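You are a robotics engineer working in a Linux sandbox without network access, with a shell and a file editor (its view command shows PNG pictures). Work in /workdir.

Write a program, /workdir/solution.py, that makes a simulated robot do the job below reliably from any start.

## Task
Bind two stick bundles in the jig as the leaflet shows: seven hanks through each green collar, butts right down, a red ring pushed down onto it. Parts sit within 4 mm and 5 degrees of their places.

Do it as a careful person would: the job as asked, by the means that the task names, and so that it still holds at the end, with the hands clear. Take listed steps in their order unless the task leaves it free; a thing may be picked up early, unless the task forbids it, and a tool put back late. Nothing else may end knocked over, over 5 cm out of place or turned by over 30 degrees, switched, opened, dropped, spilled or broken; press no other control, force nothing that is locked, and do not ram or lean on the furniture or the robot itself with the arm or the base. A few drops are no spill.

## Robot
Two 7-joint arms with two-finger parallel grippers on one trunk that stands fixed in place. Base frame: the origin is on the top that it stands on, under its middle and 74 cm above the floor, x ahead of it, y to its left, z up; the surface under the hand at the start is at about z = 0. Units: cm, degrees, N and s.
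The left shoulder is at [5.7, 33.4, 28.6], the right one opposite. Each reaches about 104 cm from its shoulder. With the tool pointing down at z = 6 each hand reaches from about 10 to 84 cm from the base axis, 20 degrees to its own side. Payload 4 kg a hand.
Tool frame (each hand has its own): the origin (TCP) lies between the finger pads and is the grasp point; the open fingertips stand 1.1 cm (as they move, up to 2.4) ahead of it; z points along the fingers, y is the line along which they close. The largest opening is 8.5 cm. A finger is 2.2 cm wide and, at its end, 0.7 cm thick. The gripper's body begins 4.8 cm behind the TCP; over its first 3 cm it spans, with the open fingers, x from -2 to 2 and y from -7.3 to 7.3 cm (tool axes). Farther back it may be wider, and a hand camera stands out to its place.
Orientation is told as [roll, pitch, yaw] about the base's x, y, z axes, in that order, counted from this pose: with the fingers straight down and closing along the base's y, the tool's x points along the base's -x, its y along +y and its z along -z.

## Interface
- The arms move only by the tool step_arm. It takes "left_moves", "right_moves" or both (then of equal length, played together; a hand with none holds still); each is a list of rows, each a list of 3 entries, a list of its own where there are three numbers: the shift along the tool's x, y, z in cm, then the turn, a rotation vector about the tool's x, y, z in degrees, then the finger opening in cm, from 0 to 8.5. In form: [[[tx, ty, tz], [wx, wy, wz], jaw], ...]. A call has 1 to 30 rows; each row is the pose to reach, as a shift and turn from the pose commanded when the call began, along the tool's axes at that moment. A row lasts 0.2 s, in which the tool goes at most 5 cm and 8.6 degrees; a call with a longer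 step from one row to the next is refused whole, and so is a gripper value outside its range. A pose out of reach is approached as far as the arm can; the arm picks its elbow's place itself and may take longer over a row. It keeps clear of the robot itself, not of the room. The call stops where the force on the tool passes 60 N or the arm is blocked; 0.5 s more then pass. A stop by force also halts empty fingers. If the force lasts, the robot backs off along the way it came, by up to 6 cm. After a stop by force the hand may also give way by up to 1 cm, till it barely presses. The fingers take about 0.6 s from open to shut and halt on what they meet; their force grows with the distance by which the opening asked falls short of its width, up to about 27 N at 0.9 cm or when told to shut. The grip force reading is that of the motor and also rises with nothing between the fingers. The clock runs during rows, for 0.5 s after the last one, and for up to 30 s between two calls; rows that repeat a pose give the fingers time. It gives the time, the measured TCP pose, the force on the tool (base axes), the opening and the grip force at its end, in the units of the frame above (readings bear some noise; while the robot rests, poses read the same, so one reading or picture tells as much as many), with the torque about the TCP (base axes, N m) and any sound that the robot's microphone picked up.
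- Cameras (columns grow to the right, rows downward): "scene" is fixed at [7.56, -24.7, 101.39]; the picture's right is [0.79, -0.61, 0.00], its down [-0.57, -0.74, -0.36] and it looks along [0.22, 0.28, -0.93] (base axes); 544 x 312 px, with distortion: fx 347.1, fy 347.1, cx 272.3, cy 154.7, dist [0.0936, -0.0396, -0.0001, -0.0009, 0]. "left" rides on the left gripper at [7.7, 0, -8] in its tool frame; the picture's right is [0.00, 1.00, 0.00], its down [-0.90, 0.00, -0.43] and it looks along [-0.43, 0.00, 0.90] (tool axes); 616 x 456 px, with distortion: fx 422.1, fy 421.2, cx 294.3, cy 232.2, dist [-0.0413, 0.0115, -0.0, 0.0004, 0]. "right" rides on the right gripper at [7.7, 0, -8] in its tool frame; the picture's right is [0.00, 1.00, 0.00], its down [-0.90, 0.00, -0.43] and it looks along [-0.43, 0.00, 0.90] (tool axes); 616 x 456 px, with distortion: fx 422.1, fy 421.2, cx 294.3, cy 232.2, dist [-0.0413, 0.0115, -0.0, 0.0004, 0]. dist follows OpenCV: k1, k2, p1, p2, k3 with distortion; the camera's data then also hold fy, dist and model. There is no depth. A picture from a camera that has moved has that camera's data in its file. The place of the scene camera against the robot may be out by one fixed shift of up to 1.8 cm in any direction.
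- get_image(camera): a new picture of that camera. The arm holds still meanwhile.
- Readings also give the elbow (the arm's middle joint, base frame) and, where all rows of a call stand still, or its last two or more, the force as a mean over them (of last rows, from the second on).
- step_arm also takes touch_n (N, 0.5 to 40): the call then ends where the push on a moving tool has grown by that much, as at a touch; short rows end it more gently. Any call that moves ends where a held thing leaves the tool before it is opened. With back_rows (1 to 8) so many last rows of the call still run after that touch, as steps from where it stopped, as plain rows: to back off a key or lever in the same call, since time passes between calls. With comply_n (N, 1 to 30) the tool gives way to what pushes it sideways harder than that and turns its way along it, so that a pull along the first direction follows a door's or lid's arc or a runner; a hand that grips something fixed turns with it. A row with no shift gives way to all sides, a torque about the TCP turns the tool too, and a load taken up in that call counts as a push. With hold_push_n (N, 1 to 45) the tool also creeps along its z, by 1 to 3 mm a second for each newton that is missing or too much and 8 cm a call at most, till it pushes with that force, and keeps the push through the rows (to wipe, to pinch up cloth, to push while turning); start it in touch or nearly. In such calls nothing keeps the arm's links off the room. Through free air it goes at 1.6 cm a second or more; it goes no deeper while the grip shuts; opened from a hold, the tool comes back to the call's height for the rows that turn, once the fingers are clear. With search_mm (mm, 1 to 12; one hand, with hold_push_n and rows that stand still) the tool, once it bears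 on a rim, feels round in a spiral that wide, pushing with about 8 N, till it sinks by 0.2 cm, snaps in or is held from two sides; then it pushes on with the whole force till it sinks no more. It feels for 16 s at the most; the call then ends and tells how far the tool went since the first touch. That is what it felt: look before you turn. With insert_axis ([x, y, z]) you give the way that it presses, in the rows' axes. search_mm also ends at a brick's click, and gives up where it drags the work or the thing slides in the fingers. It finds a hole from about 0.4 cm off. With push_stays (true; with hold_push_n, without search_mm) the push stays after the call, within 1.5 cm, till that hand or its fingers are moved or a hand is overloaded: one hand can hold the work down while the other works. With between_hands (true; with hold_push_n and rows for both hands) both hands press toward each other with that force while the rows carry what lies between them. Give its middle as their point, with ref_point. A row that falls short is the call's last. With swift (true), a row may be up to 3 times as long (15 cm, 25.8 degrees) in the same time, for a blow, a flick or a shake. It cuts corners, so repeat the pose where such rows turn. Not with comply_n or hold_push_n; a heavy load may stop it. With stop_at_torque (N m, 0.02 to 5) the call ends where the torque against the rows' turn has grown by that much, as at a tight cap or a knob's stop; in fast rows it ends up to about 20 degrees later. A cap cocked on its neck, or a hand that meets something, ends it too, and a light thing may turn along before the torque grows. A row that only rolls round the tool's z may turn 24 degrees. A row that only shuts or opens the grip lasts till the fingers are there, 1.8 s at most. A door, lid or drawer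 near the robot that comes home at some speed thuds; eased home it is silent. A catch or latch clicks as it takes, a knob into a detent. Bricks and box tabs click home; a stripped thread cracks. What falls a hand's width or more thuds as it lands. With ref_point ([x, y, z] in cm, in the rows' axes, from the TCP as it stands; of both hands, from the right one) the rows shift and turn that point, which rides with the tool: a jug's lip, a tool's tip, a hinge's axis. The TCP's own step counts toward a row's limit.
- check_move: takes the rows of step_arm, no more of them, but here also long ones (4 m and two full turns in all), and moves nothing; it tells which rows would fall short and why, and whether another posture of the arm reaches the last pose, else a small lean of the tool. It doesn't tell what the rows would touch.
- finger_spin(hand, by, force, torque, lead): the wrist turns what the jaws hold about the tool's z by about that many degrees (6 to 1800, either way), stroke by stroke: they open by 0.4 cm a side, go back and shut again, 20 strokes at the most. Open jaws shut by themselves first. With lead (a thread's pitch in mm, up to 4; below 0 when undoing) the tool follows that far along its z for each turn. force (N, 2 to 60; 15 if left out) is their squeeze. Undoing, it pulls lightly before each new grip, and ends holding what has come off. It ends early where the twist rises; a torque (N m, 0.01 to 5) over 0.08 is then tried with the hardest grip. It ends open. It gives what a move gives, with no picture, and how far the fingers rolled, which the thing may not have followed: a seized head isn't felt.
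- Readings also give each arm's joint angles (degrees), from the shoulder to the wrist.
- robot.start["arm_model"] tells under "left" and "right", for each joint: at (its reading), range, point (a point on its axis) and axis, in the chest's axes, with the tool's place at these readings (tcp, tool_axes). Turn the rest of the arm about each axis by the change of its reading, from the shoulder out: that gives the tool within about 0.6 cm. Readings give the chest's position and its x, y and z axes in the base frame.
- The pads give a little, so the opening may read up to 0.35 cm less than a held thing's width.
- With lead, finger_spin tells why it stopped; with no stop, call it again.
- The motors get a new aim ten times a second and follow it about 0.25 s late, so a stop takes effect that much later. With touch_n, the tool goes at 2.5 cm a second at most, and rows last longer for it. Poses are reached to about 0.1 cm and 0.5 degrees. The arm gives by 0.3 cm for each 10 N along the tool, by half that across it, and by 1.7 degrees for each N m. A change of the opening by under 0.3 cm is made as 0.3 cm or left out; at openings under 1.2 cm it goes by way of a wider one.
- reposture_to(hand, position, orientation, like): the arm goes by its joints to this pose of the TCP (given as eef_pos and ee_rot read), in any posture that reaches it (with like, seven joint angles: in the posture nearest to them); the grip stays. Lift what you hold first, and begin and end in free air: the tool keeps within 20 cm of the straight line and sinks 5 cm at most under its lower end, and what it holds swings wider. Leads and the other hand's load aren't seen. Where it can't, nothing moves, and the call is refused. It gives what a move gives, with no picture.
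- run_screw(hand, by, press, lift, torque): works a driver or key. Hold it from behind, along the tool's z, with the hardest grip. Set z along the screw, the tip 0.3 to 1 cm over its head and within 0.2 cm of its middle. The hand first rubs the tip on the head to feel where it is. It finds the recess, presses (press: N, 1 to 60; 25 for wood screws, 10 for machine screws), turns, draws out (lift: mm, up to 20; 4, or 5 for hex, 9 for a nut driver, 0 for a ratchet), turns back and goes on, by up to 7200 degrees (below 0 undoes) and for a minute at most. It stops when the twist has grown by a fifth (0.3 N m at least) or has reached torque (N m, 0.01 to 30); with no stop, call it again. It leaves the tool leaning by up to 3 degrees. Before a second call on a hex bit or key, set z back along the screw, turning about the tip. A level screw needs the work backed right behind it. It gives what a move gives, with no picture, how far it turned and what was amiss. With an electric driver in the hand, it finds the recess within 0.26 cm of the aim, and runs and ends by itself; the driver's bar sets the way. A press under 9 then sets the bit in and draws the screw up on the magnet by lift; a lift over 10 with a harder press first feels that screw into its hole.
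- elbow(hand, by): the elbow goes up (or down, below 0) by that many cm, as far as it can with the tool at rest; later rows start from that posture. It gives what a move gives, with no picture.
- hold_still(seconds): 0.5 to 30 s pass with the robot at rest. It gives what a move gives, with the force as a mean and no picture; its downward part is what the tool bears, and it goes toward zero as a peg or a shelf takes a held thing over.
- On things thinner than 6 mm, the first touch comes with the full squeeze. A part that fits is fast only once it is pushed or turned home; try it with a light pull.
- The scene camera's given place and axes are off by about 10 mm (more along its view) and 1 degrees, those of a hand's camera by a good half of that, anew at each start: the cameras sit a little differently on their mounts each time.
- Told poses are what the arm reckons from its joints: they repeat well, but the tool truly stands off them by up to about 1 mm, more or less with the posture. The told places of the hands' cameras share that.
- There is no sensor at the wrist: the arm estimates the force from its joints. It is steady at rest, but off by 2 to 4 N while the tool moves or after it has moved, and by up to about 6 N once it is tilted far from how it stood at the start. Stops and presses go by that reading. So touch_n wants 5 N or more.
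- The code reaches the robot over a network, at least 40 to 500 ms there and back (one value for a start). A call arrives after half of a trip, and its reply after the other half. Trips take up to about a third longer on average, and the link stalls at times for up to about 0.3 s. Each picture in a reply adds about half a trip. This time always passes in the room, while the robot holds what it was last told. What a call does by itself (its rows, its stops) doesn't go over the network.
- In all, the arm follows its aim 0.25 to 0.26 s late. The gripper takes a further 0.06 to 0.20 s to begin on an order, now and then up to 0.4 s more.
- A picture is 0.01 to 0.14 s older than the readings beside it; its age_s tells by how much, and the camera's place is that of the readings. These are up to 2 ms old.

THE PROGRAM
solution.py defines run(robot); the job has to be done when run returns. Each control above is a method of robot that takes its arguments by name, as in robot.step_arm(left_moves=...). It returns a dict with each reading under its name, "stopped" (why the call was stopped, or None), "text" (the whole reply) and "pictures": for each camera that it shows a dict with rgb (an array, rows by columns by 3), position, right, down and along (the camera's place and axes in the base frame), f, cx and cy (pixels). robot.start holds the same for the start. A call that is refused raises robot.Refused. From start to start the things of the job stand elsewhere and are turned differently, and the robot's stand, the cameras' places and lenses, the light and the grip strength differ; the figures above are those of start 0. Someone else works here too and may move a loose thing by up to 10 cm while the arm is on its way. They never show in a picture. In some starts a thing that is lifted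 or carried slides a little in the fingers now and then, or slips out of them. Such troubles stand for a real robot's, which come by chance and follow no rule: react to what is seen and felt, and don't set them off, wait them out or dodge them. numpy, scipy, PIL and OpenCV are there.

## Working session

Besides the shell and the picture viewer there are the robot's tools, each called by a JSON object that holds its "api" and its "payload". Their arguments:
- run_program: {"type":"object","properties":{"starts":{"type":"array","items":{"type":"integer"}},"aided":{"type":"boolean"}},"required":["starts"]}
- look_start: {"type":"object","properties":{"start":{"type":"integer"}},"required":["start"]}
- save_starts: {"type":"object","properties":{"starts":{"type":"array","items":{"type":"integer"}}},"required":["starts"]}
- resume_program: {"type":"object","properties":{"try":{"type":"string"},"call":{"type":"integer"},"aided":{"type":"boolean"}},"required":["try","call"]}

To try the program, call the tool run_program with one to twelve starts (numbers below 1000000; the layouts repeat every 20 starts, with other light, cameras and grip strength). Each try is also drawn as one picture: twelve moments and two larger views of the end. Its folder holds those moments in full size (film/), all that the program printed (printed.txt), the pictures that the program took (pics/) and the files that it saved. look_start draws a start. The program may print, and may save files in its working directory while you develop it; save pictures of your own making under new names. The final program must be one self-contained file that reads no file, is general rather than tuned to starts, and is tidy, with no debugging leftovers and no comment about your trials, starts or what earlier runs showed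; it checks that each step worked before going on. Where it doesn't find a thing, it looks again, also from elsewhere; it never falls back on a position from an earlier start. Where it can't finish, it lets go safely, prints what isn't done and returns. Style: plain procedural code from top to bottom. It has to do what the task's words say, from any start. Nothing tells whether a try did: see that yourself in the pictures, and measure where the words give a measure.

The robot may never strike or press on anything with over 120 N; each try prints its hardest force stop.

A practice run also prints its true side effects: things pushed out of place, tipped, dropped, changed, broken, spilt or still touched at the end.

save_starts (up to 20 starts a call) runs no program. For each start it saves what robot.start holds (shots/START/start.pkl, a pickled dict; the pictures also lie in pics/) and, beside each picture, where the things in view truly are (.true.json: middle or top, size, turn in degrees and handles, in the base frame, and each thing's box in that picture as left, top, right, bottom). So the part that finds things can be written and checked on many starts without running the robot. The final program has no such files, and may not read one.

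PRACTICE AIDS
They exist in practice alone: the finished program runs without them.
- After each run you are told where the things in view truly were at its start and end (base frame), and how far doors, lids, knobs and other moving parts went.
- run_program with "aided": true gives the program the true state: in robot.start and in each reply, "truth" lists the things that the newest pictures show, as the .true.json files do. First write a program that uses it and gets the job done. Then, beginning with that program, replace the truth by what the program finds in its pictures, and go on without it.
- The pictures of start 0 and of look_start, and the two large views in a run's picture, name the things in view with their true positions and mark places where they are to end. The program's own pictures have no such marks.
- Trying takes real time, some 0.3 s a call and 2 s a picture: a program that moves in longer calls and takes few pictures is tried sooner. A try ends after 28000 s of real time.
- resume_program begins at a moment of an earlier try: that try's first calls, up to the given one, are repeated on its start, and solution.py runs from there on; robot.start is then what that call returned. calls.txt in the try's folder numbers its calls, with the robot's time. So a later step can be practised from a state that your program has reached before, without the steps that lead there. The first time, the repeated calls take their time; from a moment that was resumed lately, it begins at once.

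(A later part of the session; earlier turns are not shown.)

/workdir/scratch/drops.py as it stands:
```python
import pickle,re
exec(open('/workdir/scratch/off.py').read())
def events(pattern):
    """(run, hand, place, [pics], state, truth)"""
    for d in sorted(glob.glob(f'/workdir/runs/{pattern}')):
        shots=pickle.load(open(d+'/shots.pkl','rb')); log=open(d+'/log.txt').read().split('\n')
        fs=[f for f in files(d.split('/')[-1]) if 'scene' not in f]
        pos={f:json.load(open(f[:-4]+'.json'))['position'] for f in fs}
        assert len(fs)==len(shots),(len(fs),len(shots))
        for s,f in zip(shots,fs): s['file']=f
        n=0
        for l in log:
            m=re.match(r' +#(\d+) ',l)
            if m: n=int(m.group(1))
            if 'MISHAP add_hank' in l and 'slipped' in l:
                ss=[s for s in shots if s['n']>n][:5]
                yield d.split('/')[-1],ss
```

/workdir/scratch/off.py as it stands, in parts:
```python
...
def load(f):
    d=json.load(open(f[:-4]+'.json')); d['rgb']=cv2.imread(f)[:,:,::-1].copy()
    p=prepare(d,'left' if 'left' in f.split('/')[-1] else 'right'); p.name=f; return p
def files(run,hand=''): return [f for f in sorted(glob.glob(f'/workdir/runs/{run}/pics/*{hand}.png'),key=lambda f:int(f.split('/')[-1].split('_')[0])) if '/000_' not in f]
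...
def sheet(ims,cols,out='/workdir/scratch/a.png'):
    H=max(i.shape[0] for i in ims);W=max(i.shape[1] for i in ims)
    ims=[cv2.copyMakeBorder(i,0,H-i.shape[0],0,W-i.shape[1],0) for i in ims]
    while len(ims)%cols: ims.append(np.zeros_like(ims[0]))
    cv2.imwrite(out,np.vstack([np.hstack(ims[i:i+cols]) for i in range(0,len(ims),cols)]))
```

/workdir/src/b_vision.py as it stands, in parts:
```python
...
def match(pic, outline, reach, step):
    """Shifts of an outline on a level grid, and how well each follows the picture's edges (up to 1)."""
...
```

View /workdir/scratch/a.png

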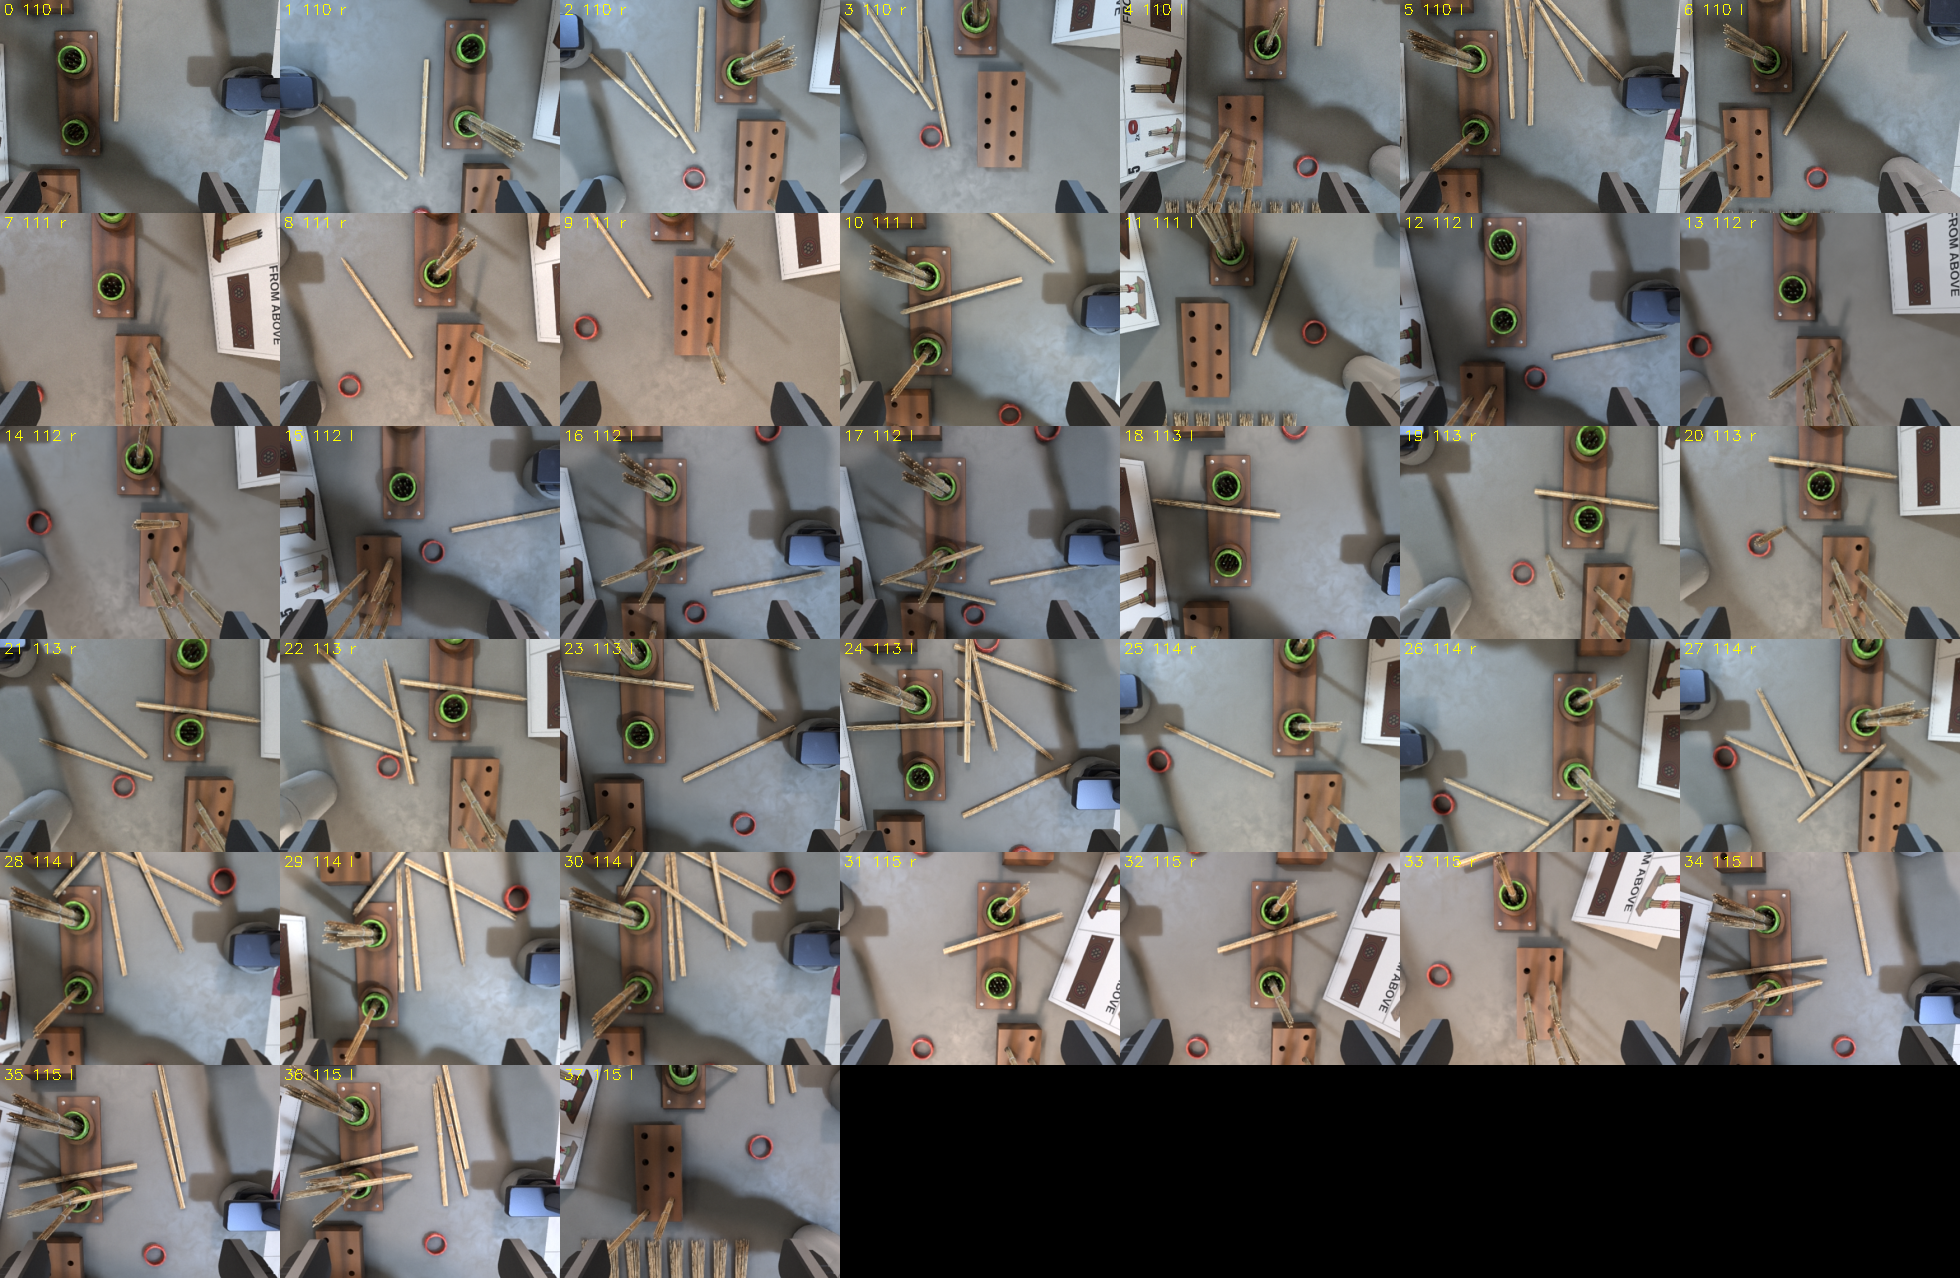

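```bash
cd /workdir && cat > scratch/t.py <<'E'
exec(open('/workdir/scratch/drops.py').read())
ev=list(events('014_*'))
pickle.dump(ev,open('scratch/ev014.pkl','wb'))
ims=[]
for i,k in [(4,1),(10,0),(13,2),(16,1),(19,0),(37,2)]:
    p=load(ev[i][1][k]['file'])
    F=cv2.GaussianBlur(p.log@np.float32([-.75,2.5,-1.5]),(0,0),1.2)
    T=cv2.morphologyEx(F,cv2.MORPH_TOPHAT,cv2.getStructuringElement(cv2.MORPH_ELLIPSE,(27,27)))
    ims.append(cv2.resize(np.hstack([p.shot['rgb'][:,:,::-1],cv2.cvtColor(np.uint8(np.clip(T/.5,0,1)*255),8)]),None,fx=.75,fy=.75,interpolation=3))
sheet(ims,2)
E
python3 scratch/t.py
```

```text
(no output)
```

View /workdir/scratch/a.png

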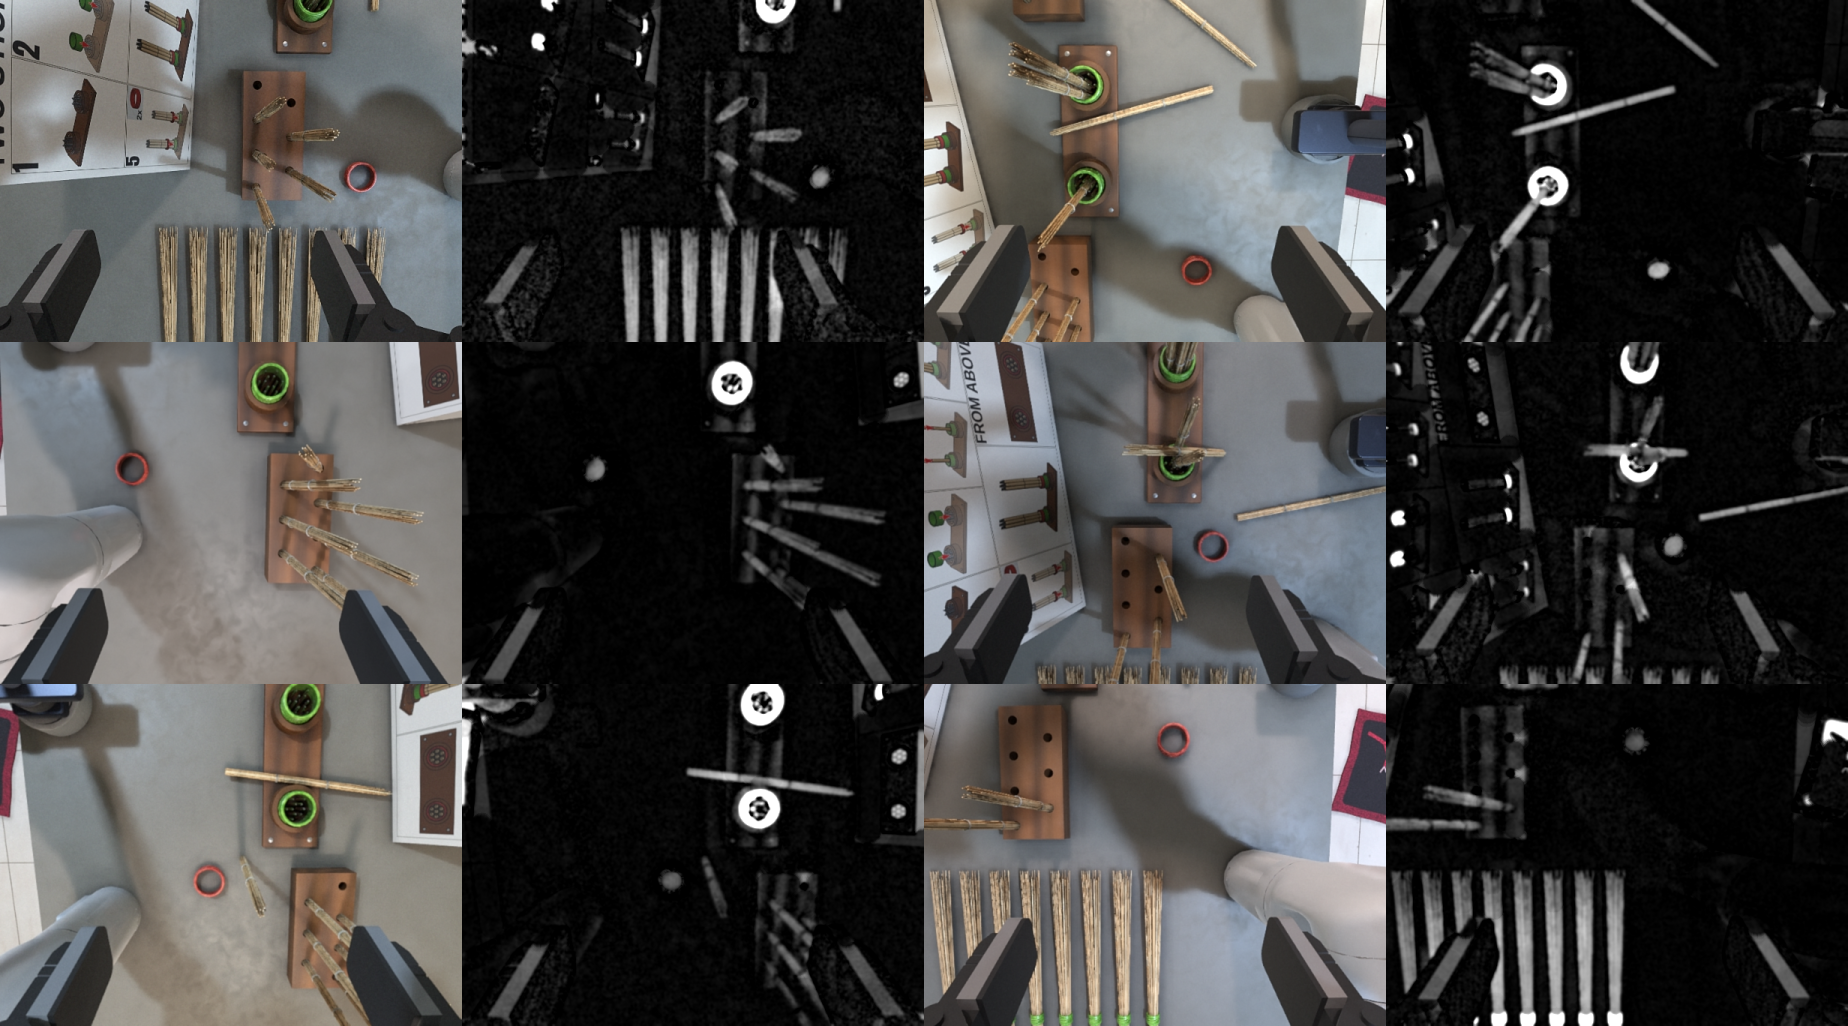

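```bash
cd /workdir && cat > scratch/t.py <<'E'
exec(open('/workdir/scratch/off.py').read())
import re
ims=[]
for run in ('013_start106','013_start100','013_start105'):
    log=open(f'/workdir/runs/{run}/log.txt').read().split('\n')
    fs=[f for f in files(run)]
    k=-1; g=0
    for l in log:
        if ' gather ' in l: g+=1
        if re.match(r' +#\d+ pic',l):
            k+=1
            if g>=3:
                g=0; im=cv2.imread(fs[k])[60:360,190:440]; im=cv2.resize(im,None,fx=1.25,fy=1.25,interpolation=2); cv2.putText(im,run[-3:],(3,14),0,.5,(0,255,255),1); ims.append(im)
sheet(ims,6)
E
python3 scratch/t.py; grep gather runs/013_start106/log.txt | head -6
```

```text
 554.1 gather 3.4 0.0
 565.5 gather 3.44 0.0
 575.9 gather 3.44 0.1
 633.3 gather 3.44 0.0
 645.2 gather 3.44 0.0
 654.8 gather 3.4 0.1
```

View /workdir/scratch/a.png

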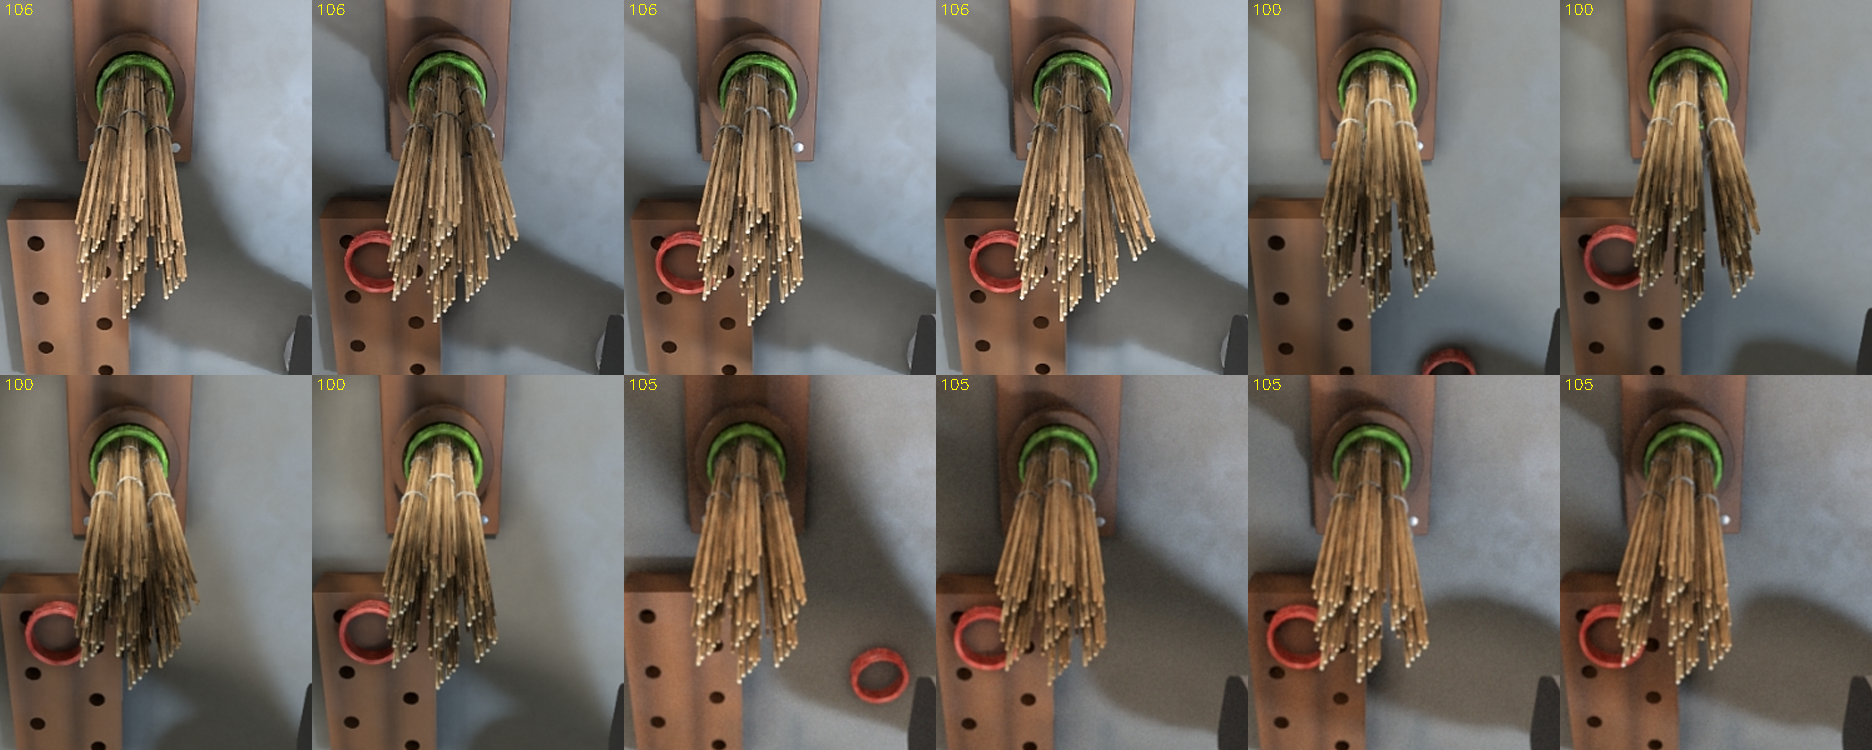

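```bash
cd /workdir; ls; ls src scratch; wc -l src/*; cat build.sh; cat src/a_head.py src/b_vision.py
```

```text
build.sh
pics
runs
scratch
shots
solution.py
src
start0
scratch:
a.png
b.png
base.py
cal.pkl
collect1.py
drops.py
ev.sh
ev014.pkl
exp1.py
geo1.py
geo2.py
geo3.py
geo4.py
geo5.py
hank1.py
m_left_0.png
m_left_12.png
m_left_18.png
m_left_6.png
m_right_0.png
m_right_12.png
m_right_18.png
m_right_6.png
m_scene_0.png
m_scene_18.png
m_scene_9.png
mont.py
off.py
s0.png
t.py
t1.py
t2.py
t3.py
t4.py
t5.py
t6.py
t7.py
t8.py
t9.py
v.py
vis.py

src:
a_head.py
b_vision.py
c_motion.py
d_job.py
z_dev.py
zz_test.py
   40 src/a_head.py
  307 src/b_vision.py
  217 src/c_motion.py
  390 src/d_job.py
   61 src/z_dev.py
    1 src/zz_test.py
 1016 total
#!/bin/sh
cd /workdir; cat src/[a-z]*_*.py > solution.py; python3 -c "import solution"
"""Bind two stick bundles in the jig: collars, centre hanks, outer hanks, rings.

Lengths are in cm and angles in degrees. A hand's pose is (x, y, z, yaw, pitch), so its fingers
always close along a level line. A place on the table is (x, y, yaw). Collars and rings are "bands".
Each hand serves the socket and the rack on its own side.
"""
from itertools import combinations, product
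from types import SimpleNamespace

import cv2
import numpy as np
from scipy.ndimage import gaussian_filter1d, map_coordinates, maximum_filter
from scipy.optimize import least_squares, minimize
from scipy.spatial import KDTree
from scipy.spatial.transform import Rotation

# The robot.
SIDE = {'left': 1, 'right': -1}
OTHER = {'left': 'right', 'right': 'left'}
CAMERA = np.array([7.7, 0, -8])
CAMERA_TILT = 25.7
UPPER_ARM, FOREARM, WRIST = 42.0, 31.4, 31.0
TRAVEL_Z = 34.0
UP = np.array([0, 0, 1.0])

# The jig, the racks and the parts.
SOCKET_Y, RIM_Z, LEDGE_Z, FLOOR_Z, CELL_PITCH = 7.0, 4.15, 3.4, 1.2, 1.37
RACK_OFFSET, RACK_Z, HOLE_FLOOR_Z = (5.0, 26.0), 4.0, 0.8
HOLES = [(2.5, -7.5), (-2.5, -5), (2.5, -2.5), (-2.5, 0), (2.5, 2.5), (-2.5, 5), (2.5, 7.5)]
BAND_R, BORE_R = 2.35, 2.07
HEIGHT = {'collar': 2.8, 'ring': 1.6}
HANK_LENGTH, HANK_R, TIES = 25.0, 0.6, (7.8, 15.33)
COLLAR_TOP_Z = LEDGE_Z + HEIGHT['collar']
BUNDLE_TOP_Z = FLOOR_Z + HANK_LENGTH

bot = SimpleNamespace()


class Mishap(Exception):
    """A step went wrong and has to be begun again."""


# ---------------------------------------------------------------- pictures

def prepare(shot, hand):
    """A picture with its camera and the measures of colour and edges that the finders use."""
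    rgb = shot['rgb'].astype(np.float32)
    log = np.log(cv2.GaussianBlur(rgb, (0, 0), 0.7) + 12)
    slope = cv2.Sobel(log, -1, 1, 0, scale=1 / 8) + 1j * cv2.Sobel(log, -1, 0, 1, scale=1 / 8)
    square = (slope ** 2).sum(2)
    red = log @ np.float32([1, -2, 1])
    return SimpleNamespace(
        hand=hand, shot=shot, log=log, red=red - np.median(red), yellow=log @ np.float32([0.5, 0.5, -1]),
        edges=square / (abs(square) + 0.002), origin=np.array(shot['position'], float),
        axes=np.column_stack([shot['right'], shot['down'], shot['along']]))


def camera(pic):
    """The true place and axes of a picture's camera."""
    mount = bot.mount[pic.hand]
    return pic.origin + pic.axes @ mount[:3], pic.axes @ Rotation.from_rotvec(mount[3:], degrees=True).as_matrix()


def project(pic, points):
    """Pixels (column + 1j * row) of points in the base frame."""
    eye, axes = camera(pic)
    seen, shot = (points - eye) @ axes, pic.shot
    ray = (seen[..., 0] + 1j * seen[..., 1]) / np.maximum(seen[..., 2], 1)
    r2 = np.minimum(abs(ray) ** 2, 1.5)
    k1, k2, p1, p2, _ = shot['dist']
    ray = ray * (1 + k1 * r2 + k2 * r2 ** 2) + 2 * r2 * (p2 + 1j * p1) + ray ** 2 * (p2 - 1j * p1)
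    return shot['f'] * ray.real + shot['cx'] + 1j * (shot['fy'] * ray.imag + shot['cy'])


def back_project(pic, pixel, z):
    """The point at height z that a pixel shows."""
    eye, axes = camera(pic)
    shot = pic.shot
    lens = np.array([[shot['f'], 0, shot['cx']], [0, shot['fy'], shot['cy']], [0, 0, 1]])
    ray = axes @ [*cv2.undistortPoints(np.array([[pixel]], float), lens, np.array(shot['dist'], float))[0, 0], 1]
    return eye + ray * (z - eye[2]) / min(ray[2], -0.05)


def sample(image, pixels, order=1):
    return map_coordinates(image, [pixels.imag, pixels.real], order=order, mode='nearest')


def inside(pic, pixels):
    rows, columns = pic.red.shape
    return (abs(pixels.real - columns / 2) < columns / 2 - 4) & (abs(pixels.imag - rows / 2) < rows / 2 - 4)


# ---------------------------------------------------------------- outlines: arrays of (point, tangent)

def circle(x, y, z, radius, count):
    angle = np.arange(count) * 2 * np.pi / count
    out = np.column_stack([np.cos(angle), np.sin(angle), 0 * angle])
    return np.stack([[x, y, z] + radius * out, np.cross(UP, out)], 1)


def rectangle(half_x, half_y, z):
    return np.array([[[x, y, z], [0, 1, 0]] for x in (-half_x, half_x) for y in np.arange(0.5 - half_y, half_y, 0.5)]
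                    + [[[x, y, z], [1, 0, 0]] for y in (-half_y, half_y) for x in np.arange(0.5 - half_x, half_x, 0.25)])


def turned(yaw):
    return Rotation.from_euler('z', yaw, degrees=True).as_matrix()


def at(place, x, y, z):
    """The base frame's point for a point given in the axes of a place."""
    return turned(place[2]) @ [x, y, z] + [*place[:2], 0]


def placed(outline, place):
    return outline @ turned(place[2]).T + [[*place[:2], 0], [0, 0, 0]]


def trace(pic, outline):
    """Pixels of an outline, and its normals there."""
    pixels = project(pic, outline[..., 0, :])
    ahead = project(pic, outline[..., 0, :] + 0.01 * outline[..., 1, :]) - pixels
    return pixels, 1j * ahead / (abs(ahead) + 1e-9)


def match(pic, outline, reach, step):
    """Shifts of an outline on a level grid, and how well each follows the picture's edges (up to 1)."""
    xs, ys = (np.arange(-r, r + step / 2, step) for r in reach)
    shifts = np.stack(np.meshgrid(xs, ys, 0.0, indexing='ij'), -1)[:, :, 0]
    score = 0
    for (point, _), normal in zip(outline, trace(pic, outline)[1]):
        pixels = project(pic, point + shifts)
        score = score + (sample(pic.edges, pixels, 0) / normal ** 2).real * inside(pic, pixels)
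    return shifts, score / len(outline)


def edges_near(pic, outline, reach):
    """The strongest edge across each point of an outline: pixels, normals and whether there is one."""
    pixels, normals = trace(pic, outline)
    steps = np.arange(-reach - 0.5, reach + 0.6, 0.1)
    across = pixels[:, None] + steps * normals[:, None]
    light = np.exp(pic.log)
    slope = np.linalg.norm([gaussian_filter1d(sample(light[..., c], across), 5, order=1, mode='nearest')
                            for c in range(3)], axis=0)
    best = slope.argmax(1)
    found = (abs(steps[best]) < reach - 0.3) & (slope.max(1) > 0.4) & inside(pic, pixels)
    return pixels + steps[best] * normals, normals, found


def misfit(pic, outline, edges):
    pixels, normals, found = edges
    return ((project(pic, outline[:, 0]) - pixels) / normals).real[found]


# ---------------------------------------------------------------- the jig and the racks

RIM = np.concatenate([circle(0, 0, RIM_Z, radius, 48) for radius in (3.36, 2.63)])
JIG = np.concatenate([placed(RIM, (0, y, 0)) for y in (-SOCKET_Y, SOCKET_Y)]
                     + [circle(x, y, 1.33, 0.35, 10) for x in (-3, 3) for y in (-11.8, 11.8)])
RACK = rectangle(4.5, 9.5, RACK_Z)


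def find_jig(pic):
    """The jig's place, from the rims of its two sockets, or None."""
    middle = back_project(pic, (pic.shot['cx'], pic.shot['cy']), 0)
    shifts, score = match(pic, placed(RIM[::2], (*middle[:2], 0)), (30, 30), 0.2)
    peaks = (score == maximum_filter(score, 15)) & (score > 0.3)
    pairs = [(s + t, a, b) for (s, a), (t, b) in combinations(zip(score[peaks], shifts[peaks] + middle), 2)
             if abs(np.linalg.norm(a - b) - 2 * SOCKET_Y) < 0.7]
    if not pairs:
        return None
    _, a, b = max(pairs, key=lambda pair: pair[0])
    along = (a - b) * np.sign(a[1] - b[1])
    return np.array([*(a + b)[:2] / 2, np.degrees(np.arctan2(-along[0], along[1]))])


def calibrate(hand, pics, place):
    """Fits the hand camera's mount and the jig's place to several views. Returns the place, or None."""
    bot.mount[hand] = np.zeros(6)
    rims = []
    for pic, y in product(pics, (-SOCKET_Y, SOCKET_Y)):
        centre = at(place, 0, y, RIM_Z)
        shifts, score = match(pic, placed(RIM[::2], (*centre[:2], 0)), (3, 3), 0.1)
        if score.max() > 0.3:
            rims.append((pic, y, project(pic, centre + shifts[score == score.max()][0])))
    if len(rims) < 6:
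        return None

    def rim_errors(v):
        bot.mount[hand] = v[3:]
        errors = np.array([project(pic, at(v, 0, y, RIM_Z)) - pixel for pic, y, pixel in rims])
        return np.concatenate([errors.real, errors.imag, v[3:]])

    def edge_errors(v, edges):
        bot.mount[hand] = v[3:]
        return np.concatenate([misfit(pic, placed(JIG, v), e) for pic, e in zip(pics, edges)] + [v[3:]])

    fit = least_squares(rim_errors, np.r_[place, np.zeros(6)], loss='soft_l1')
    for reach in (3, 2, 2):
        bot.mount[hand] = fit.x[3:]
        edges = [edges_near(pic, placed(JIG, fit.x), reach) for pic in pics]
        fit = least_squares(edge_errors, fit.x, args=(edges,), loss='soft_l1', f_scale=0.3)
    bot.mount[hand] = fit.x[3:]
    note('calibrate', hand, len(rims), fit.x, len(fit.fun), np.median(abs(fit.fun)))
    return fit.x[:3] if np.median(abs(fit.fun)) < 0.6 else None


def refine(pic, outline, place):
    """A place shifted so that the outline lies on the picture's edges, or None where it doesn't."""
    shift = np.zeros(2)
    for reach in (4, 2):
        edges = edges_near(pic, placed(outline, place + [*shift, 0]), reach * max(1, 30 / pic.origin[2]))
        if edges[2].sum() < 30:
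            return None
        fit = least_squares(lambda v: misfit(pic, placed(outline, place + [*v, 0]), edges), shift,
                            loss='cauchy', f_scale=0.5)
        shift = fit.x
    note('refine', shift, len(fit.fun), np.mean(abs(fit.fun) < 1))
    return place + [*shift, 0] if np.mean(abs(fit.fun) < 1) > 0.4 else None


def find_rack(pic, near):
    """The place of the rack that stands near the given place, or None."""
    tries = [(*match(pic, placed(RACK[::2], near + [0, 0, turn]), (8, 8), 0.1), turn) for turn in (-4, -2, 0, 2, 4)]
    shifts, score, turn = max(tries, key=lambda t: t[1].max())
    note('rack', score.max(), shifts[score == score.max()][0], turn)
    if score.max() < 0.25:
        return None
    return refine(pic, RACK, near + [*shifts[score == score.max()][0, :2], turn])


# ---------------------------------------------------------------- collars and rings ("bands")

def band_mask(pic, kind):
    """The pixels that have a band's colour."""
    return np.uint8(pic.red > 0.4 if kind == 'ring' else pic.red < -0.35)


def silhouette(eye, centre, axis, height):
    """Points on the outer border of a band and on the border of the hole, as seen from an eye."""
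    rise = (eye - centre) @ axis
    axis, rise = axis * np.sign(rise), max(abs(rise), 0.1)
    toward = eye - centre - rise * axis
    away = np.linalg.norm(toward)
    angle = np.arange(48) * np.pi / 24
    out = (np.outer(np.cos(angle), toward) + np.outer(np.sin(angle), np.cross(axis, toward))) / away
    facing = np.cos(angle) * away
    outer = centre + BAND_R * out + np.outer(np.where(facing > BAND_R, -0.5, 0.5), axis * (height - 0.2))
    inner = centre + BORE_R * out + np.outer(np.where(facing > BORE_R, 0.5, -0.5), axis * (height - 0.4))
    return outer, inner[2 * abs(facing - BORE_R) * BORE_R * rise > height * (away ** 2 + BORE_R ** 2)]


def fit_band(pic, kind, centre, axis, slack, tilt=0.0):
    """Fits a band to the border of its colour, from a guess that may be off by slack (x, y, z) and tilt.

    Returns its centre and axis, and the share of its outline that lies on that border.
    """
    mask = band_mask(pic, kind)
    gap = cv2.distanceTransform(1 - mask, cv2.DIST_L2, 5) - cv2.distanceTransform(mask, cv2.DIST_L2, 5)
    gap = cv2.GaussianBlur(gap, (0, 0), 1.0)
    eye = camera(pic)[0]
    scale = pic.shot['f'] / np.linalg.norm(centre - eye)
    freedom = np.array([*slack, *[np.radians(tilt)] * 3, 0.05])

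    def pose(v):
        return centre + (v * freedom)[:3], Rotation.from_rotvec((v * freedom)[3:6]).apply(axis)

    def errors(v):
        outer, inner = silhouette(eye, *pose(v), HEIGHT[kind])
        pixels = project(pic, np.concatenate([outer, inner]))
        return (sample(gap, pixels) / scale + v[6] * freedom[6])[inside(pic, pixels)]

    def cost(v, width):
        return np.log1p((errors(v) / width) ** 2).sum() / max(len(errors(v)), 1) + 0.01 * v @ v

    v = np.zeros(7)
    for width in (0.5, 0.1):
        v = minimize(cost, v, args=(width,), method='BFGS', options={'eps': 0.01, 'gtol': 1e-3}).x
    return *pose(v), np.sum(abs(errors(v)) < max(0.13, 1.2 / scale)) / max(len(errors(v)), 48)


def find_bands(pic, kind, floor=0.0):
    """The bands of a kind that stand on a level floor, as (centre, axis, quality)."""
    count, _, boxes, middles = cv2.connectedComponentsWithStats(band_mask(pic, kind))
    found = []
    for (x, y, width, depth, area), middle in zip(boxes[1:], middles[1:]):
        centre = back_project(pic, (x + width / 2, y + depth / 2), floor + HEIGHT[kind] / 2)
        scale = pic.shot['f'] / np.linalg.norm(centre - pic.origin)
        if area > 2 * scale ** 2 and 4 < max(width, depth) / scale < 8:
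            found.append(fit_band(pic, kind, centre, UP, (1, 1, 0)))
    return found


# ---------------------------------------------------------------- a hank between the fingers

def peaks(profile):
    """A profile in units of its usual spread."""
    return profile / (1.5 * np.median(abs(profile)) + 1e-9)


def fit_hank(pic, grip, axes, length):
    """Measures a hank that hangs from the grip point along the z of axes, about length long.

    Returns its butt, the direction from top to butt, and how clearly both ties showed.
    """
    eye = (camera(pic)[0] - grip) @ axes

    def seen(image, x, y, z):
        return sample(image, project(pic, grip + np.stack(np.broadcast_arrays(x, y, z), -1) @ axes.T))

    # Sideways: the straight strip that stands out best.
    zs, ys = np.arange(5, length - 1, 0.4), np.arange(-3.5, 3.51, 0.025)
    strip = 0
    for image in (pic.yellow, -0.3 * pic.log[..., 2]):
        slope = np.clip(gaussian_filter1d(seen(image, 0, ys, zs[:, None]), 2.5, order=1), -0.03, 0.03)
        strip = strip + np.roll(slope, 23, 1) - np.roll(slope, -23, 1)
    y_top, y_butt = np.meshgrid(np.arange(-0.5, 0.51, 0.02), np.arange(-2.8, 2.81, 0.02))
    line = y_top[..., None] + (y_butt - y_top)[..., None] * zs / length
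    score = map_coordinates(strip, [np.indices(line.shape)[2], (line - ys[0]) / 0.025], order=1).mean(-1)
    y_top, y_butt = y_top.flat[score.argmax()], y_butt.flat[score.argmax()]

    # Lengthways: the white ties and the butt, by the angle under which the camera sees them.
    rays = np.arange(1, 40, 0.02)
    slant = np.tan(np.radians(rays))[:, None]
    depth = np.minimum((eye[0] - HANK_R) / slant, length - eye[2])
    round_ = np.radians(np.linspace(-50, 50, 13))
    front = (eye[0] - depth * slant + HANK_R * (np.cos(round_) - 1),
             y_top + (y_butt - y_top) * (eye[2] + depth) / length + HANK_R * np.sin(round_), eye[2] + depth)
    straw = seen(pic.yellow, *front).mean(1)
    tie = peaks(gaussian_filter1d(straw - 0.5 * seen(pic.log[..., 2], *front).mean(1), 9, order=2))
    butt = peaks(gaussian_filter1d(straw, 12, order=1))

    def marks(x_butt, slide):
        levels = [length + slide - height for height in (0.75, *TIES)]
        return [np.degrees(np.arctan2(eye[0] - HANK_R - x_butt * z / (length + slide), z - eye[2])) for z in levels]

    grid = np.meshgrid(np.arange(-5, 5, 0.04), np.arange(-1.5, 2.9, 0.05))
    score = sum(weight * np.arcsinh(np.interp(mark, rays, profile) / 2)
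                for mark, profile, weight in zip(marks(*grid), (butt, tie, tie), (0.7, 1, 1)))
    score -= 0.15 * sum(np.log1p((values / 0.3) ** 2) for values in grid)
    guess = [values.flat[score.argmax()] for values in grid]
    found = [np.where(abs(rays - mark) < 0.3, profile, -np.inf).argmax()
             for mark, profile in zip(marks(*guess), (butt, tie, tie))]
    x_butt, slide = least_squares(lambda v: (marks(*v) - rays[found]) / [0.15, 0.04, 0.06], guess, loss='cauchy').x
    down = axes @ [x_butt, y_butt - y_top, length + slide]
    note('hank', np.array([x_butt, slide, y_top, y_butt]), marks(x_butt, slide) - rays[found], np.array([butt[found[0]], *tie[found[1:]]]))
    return grip + axes @ [x_butt, y_butt, length + slide], down / np.linalg.norm(down), tie[found[1:]].min()
```

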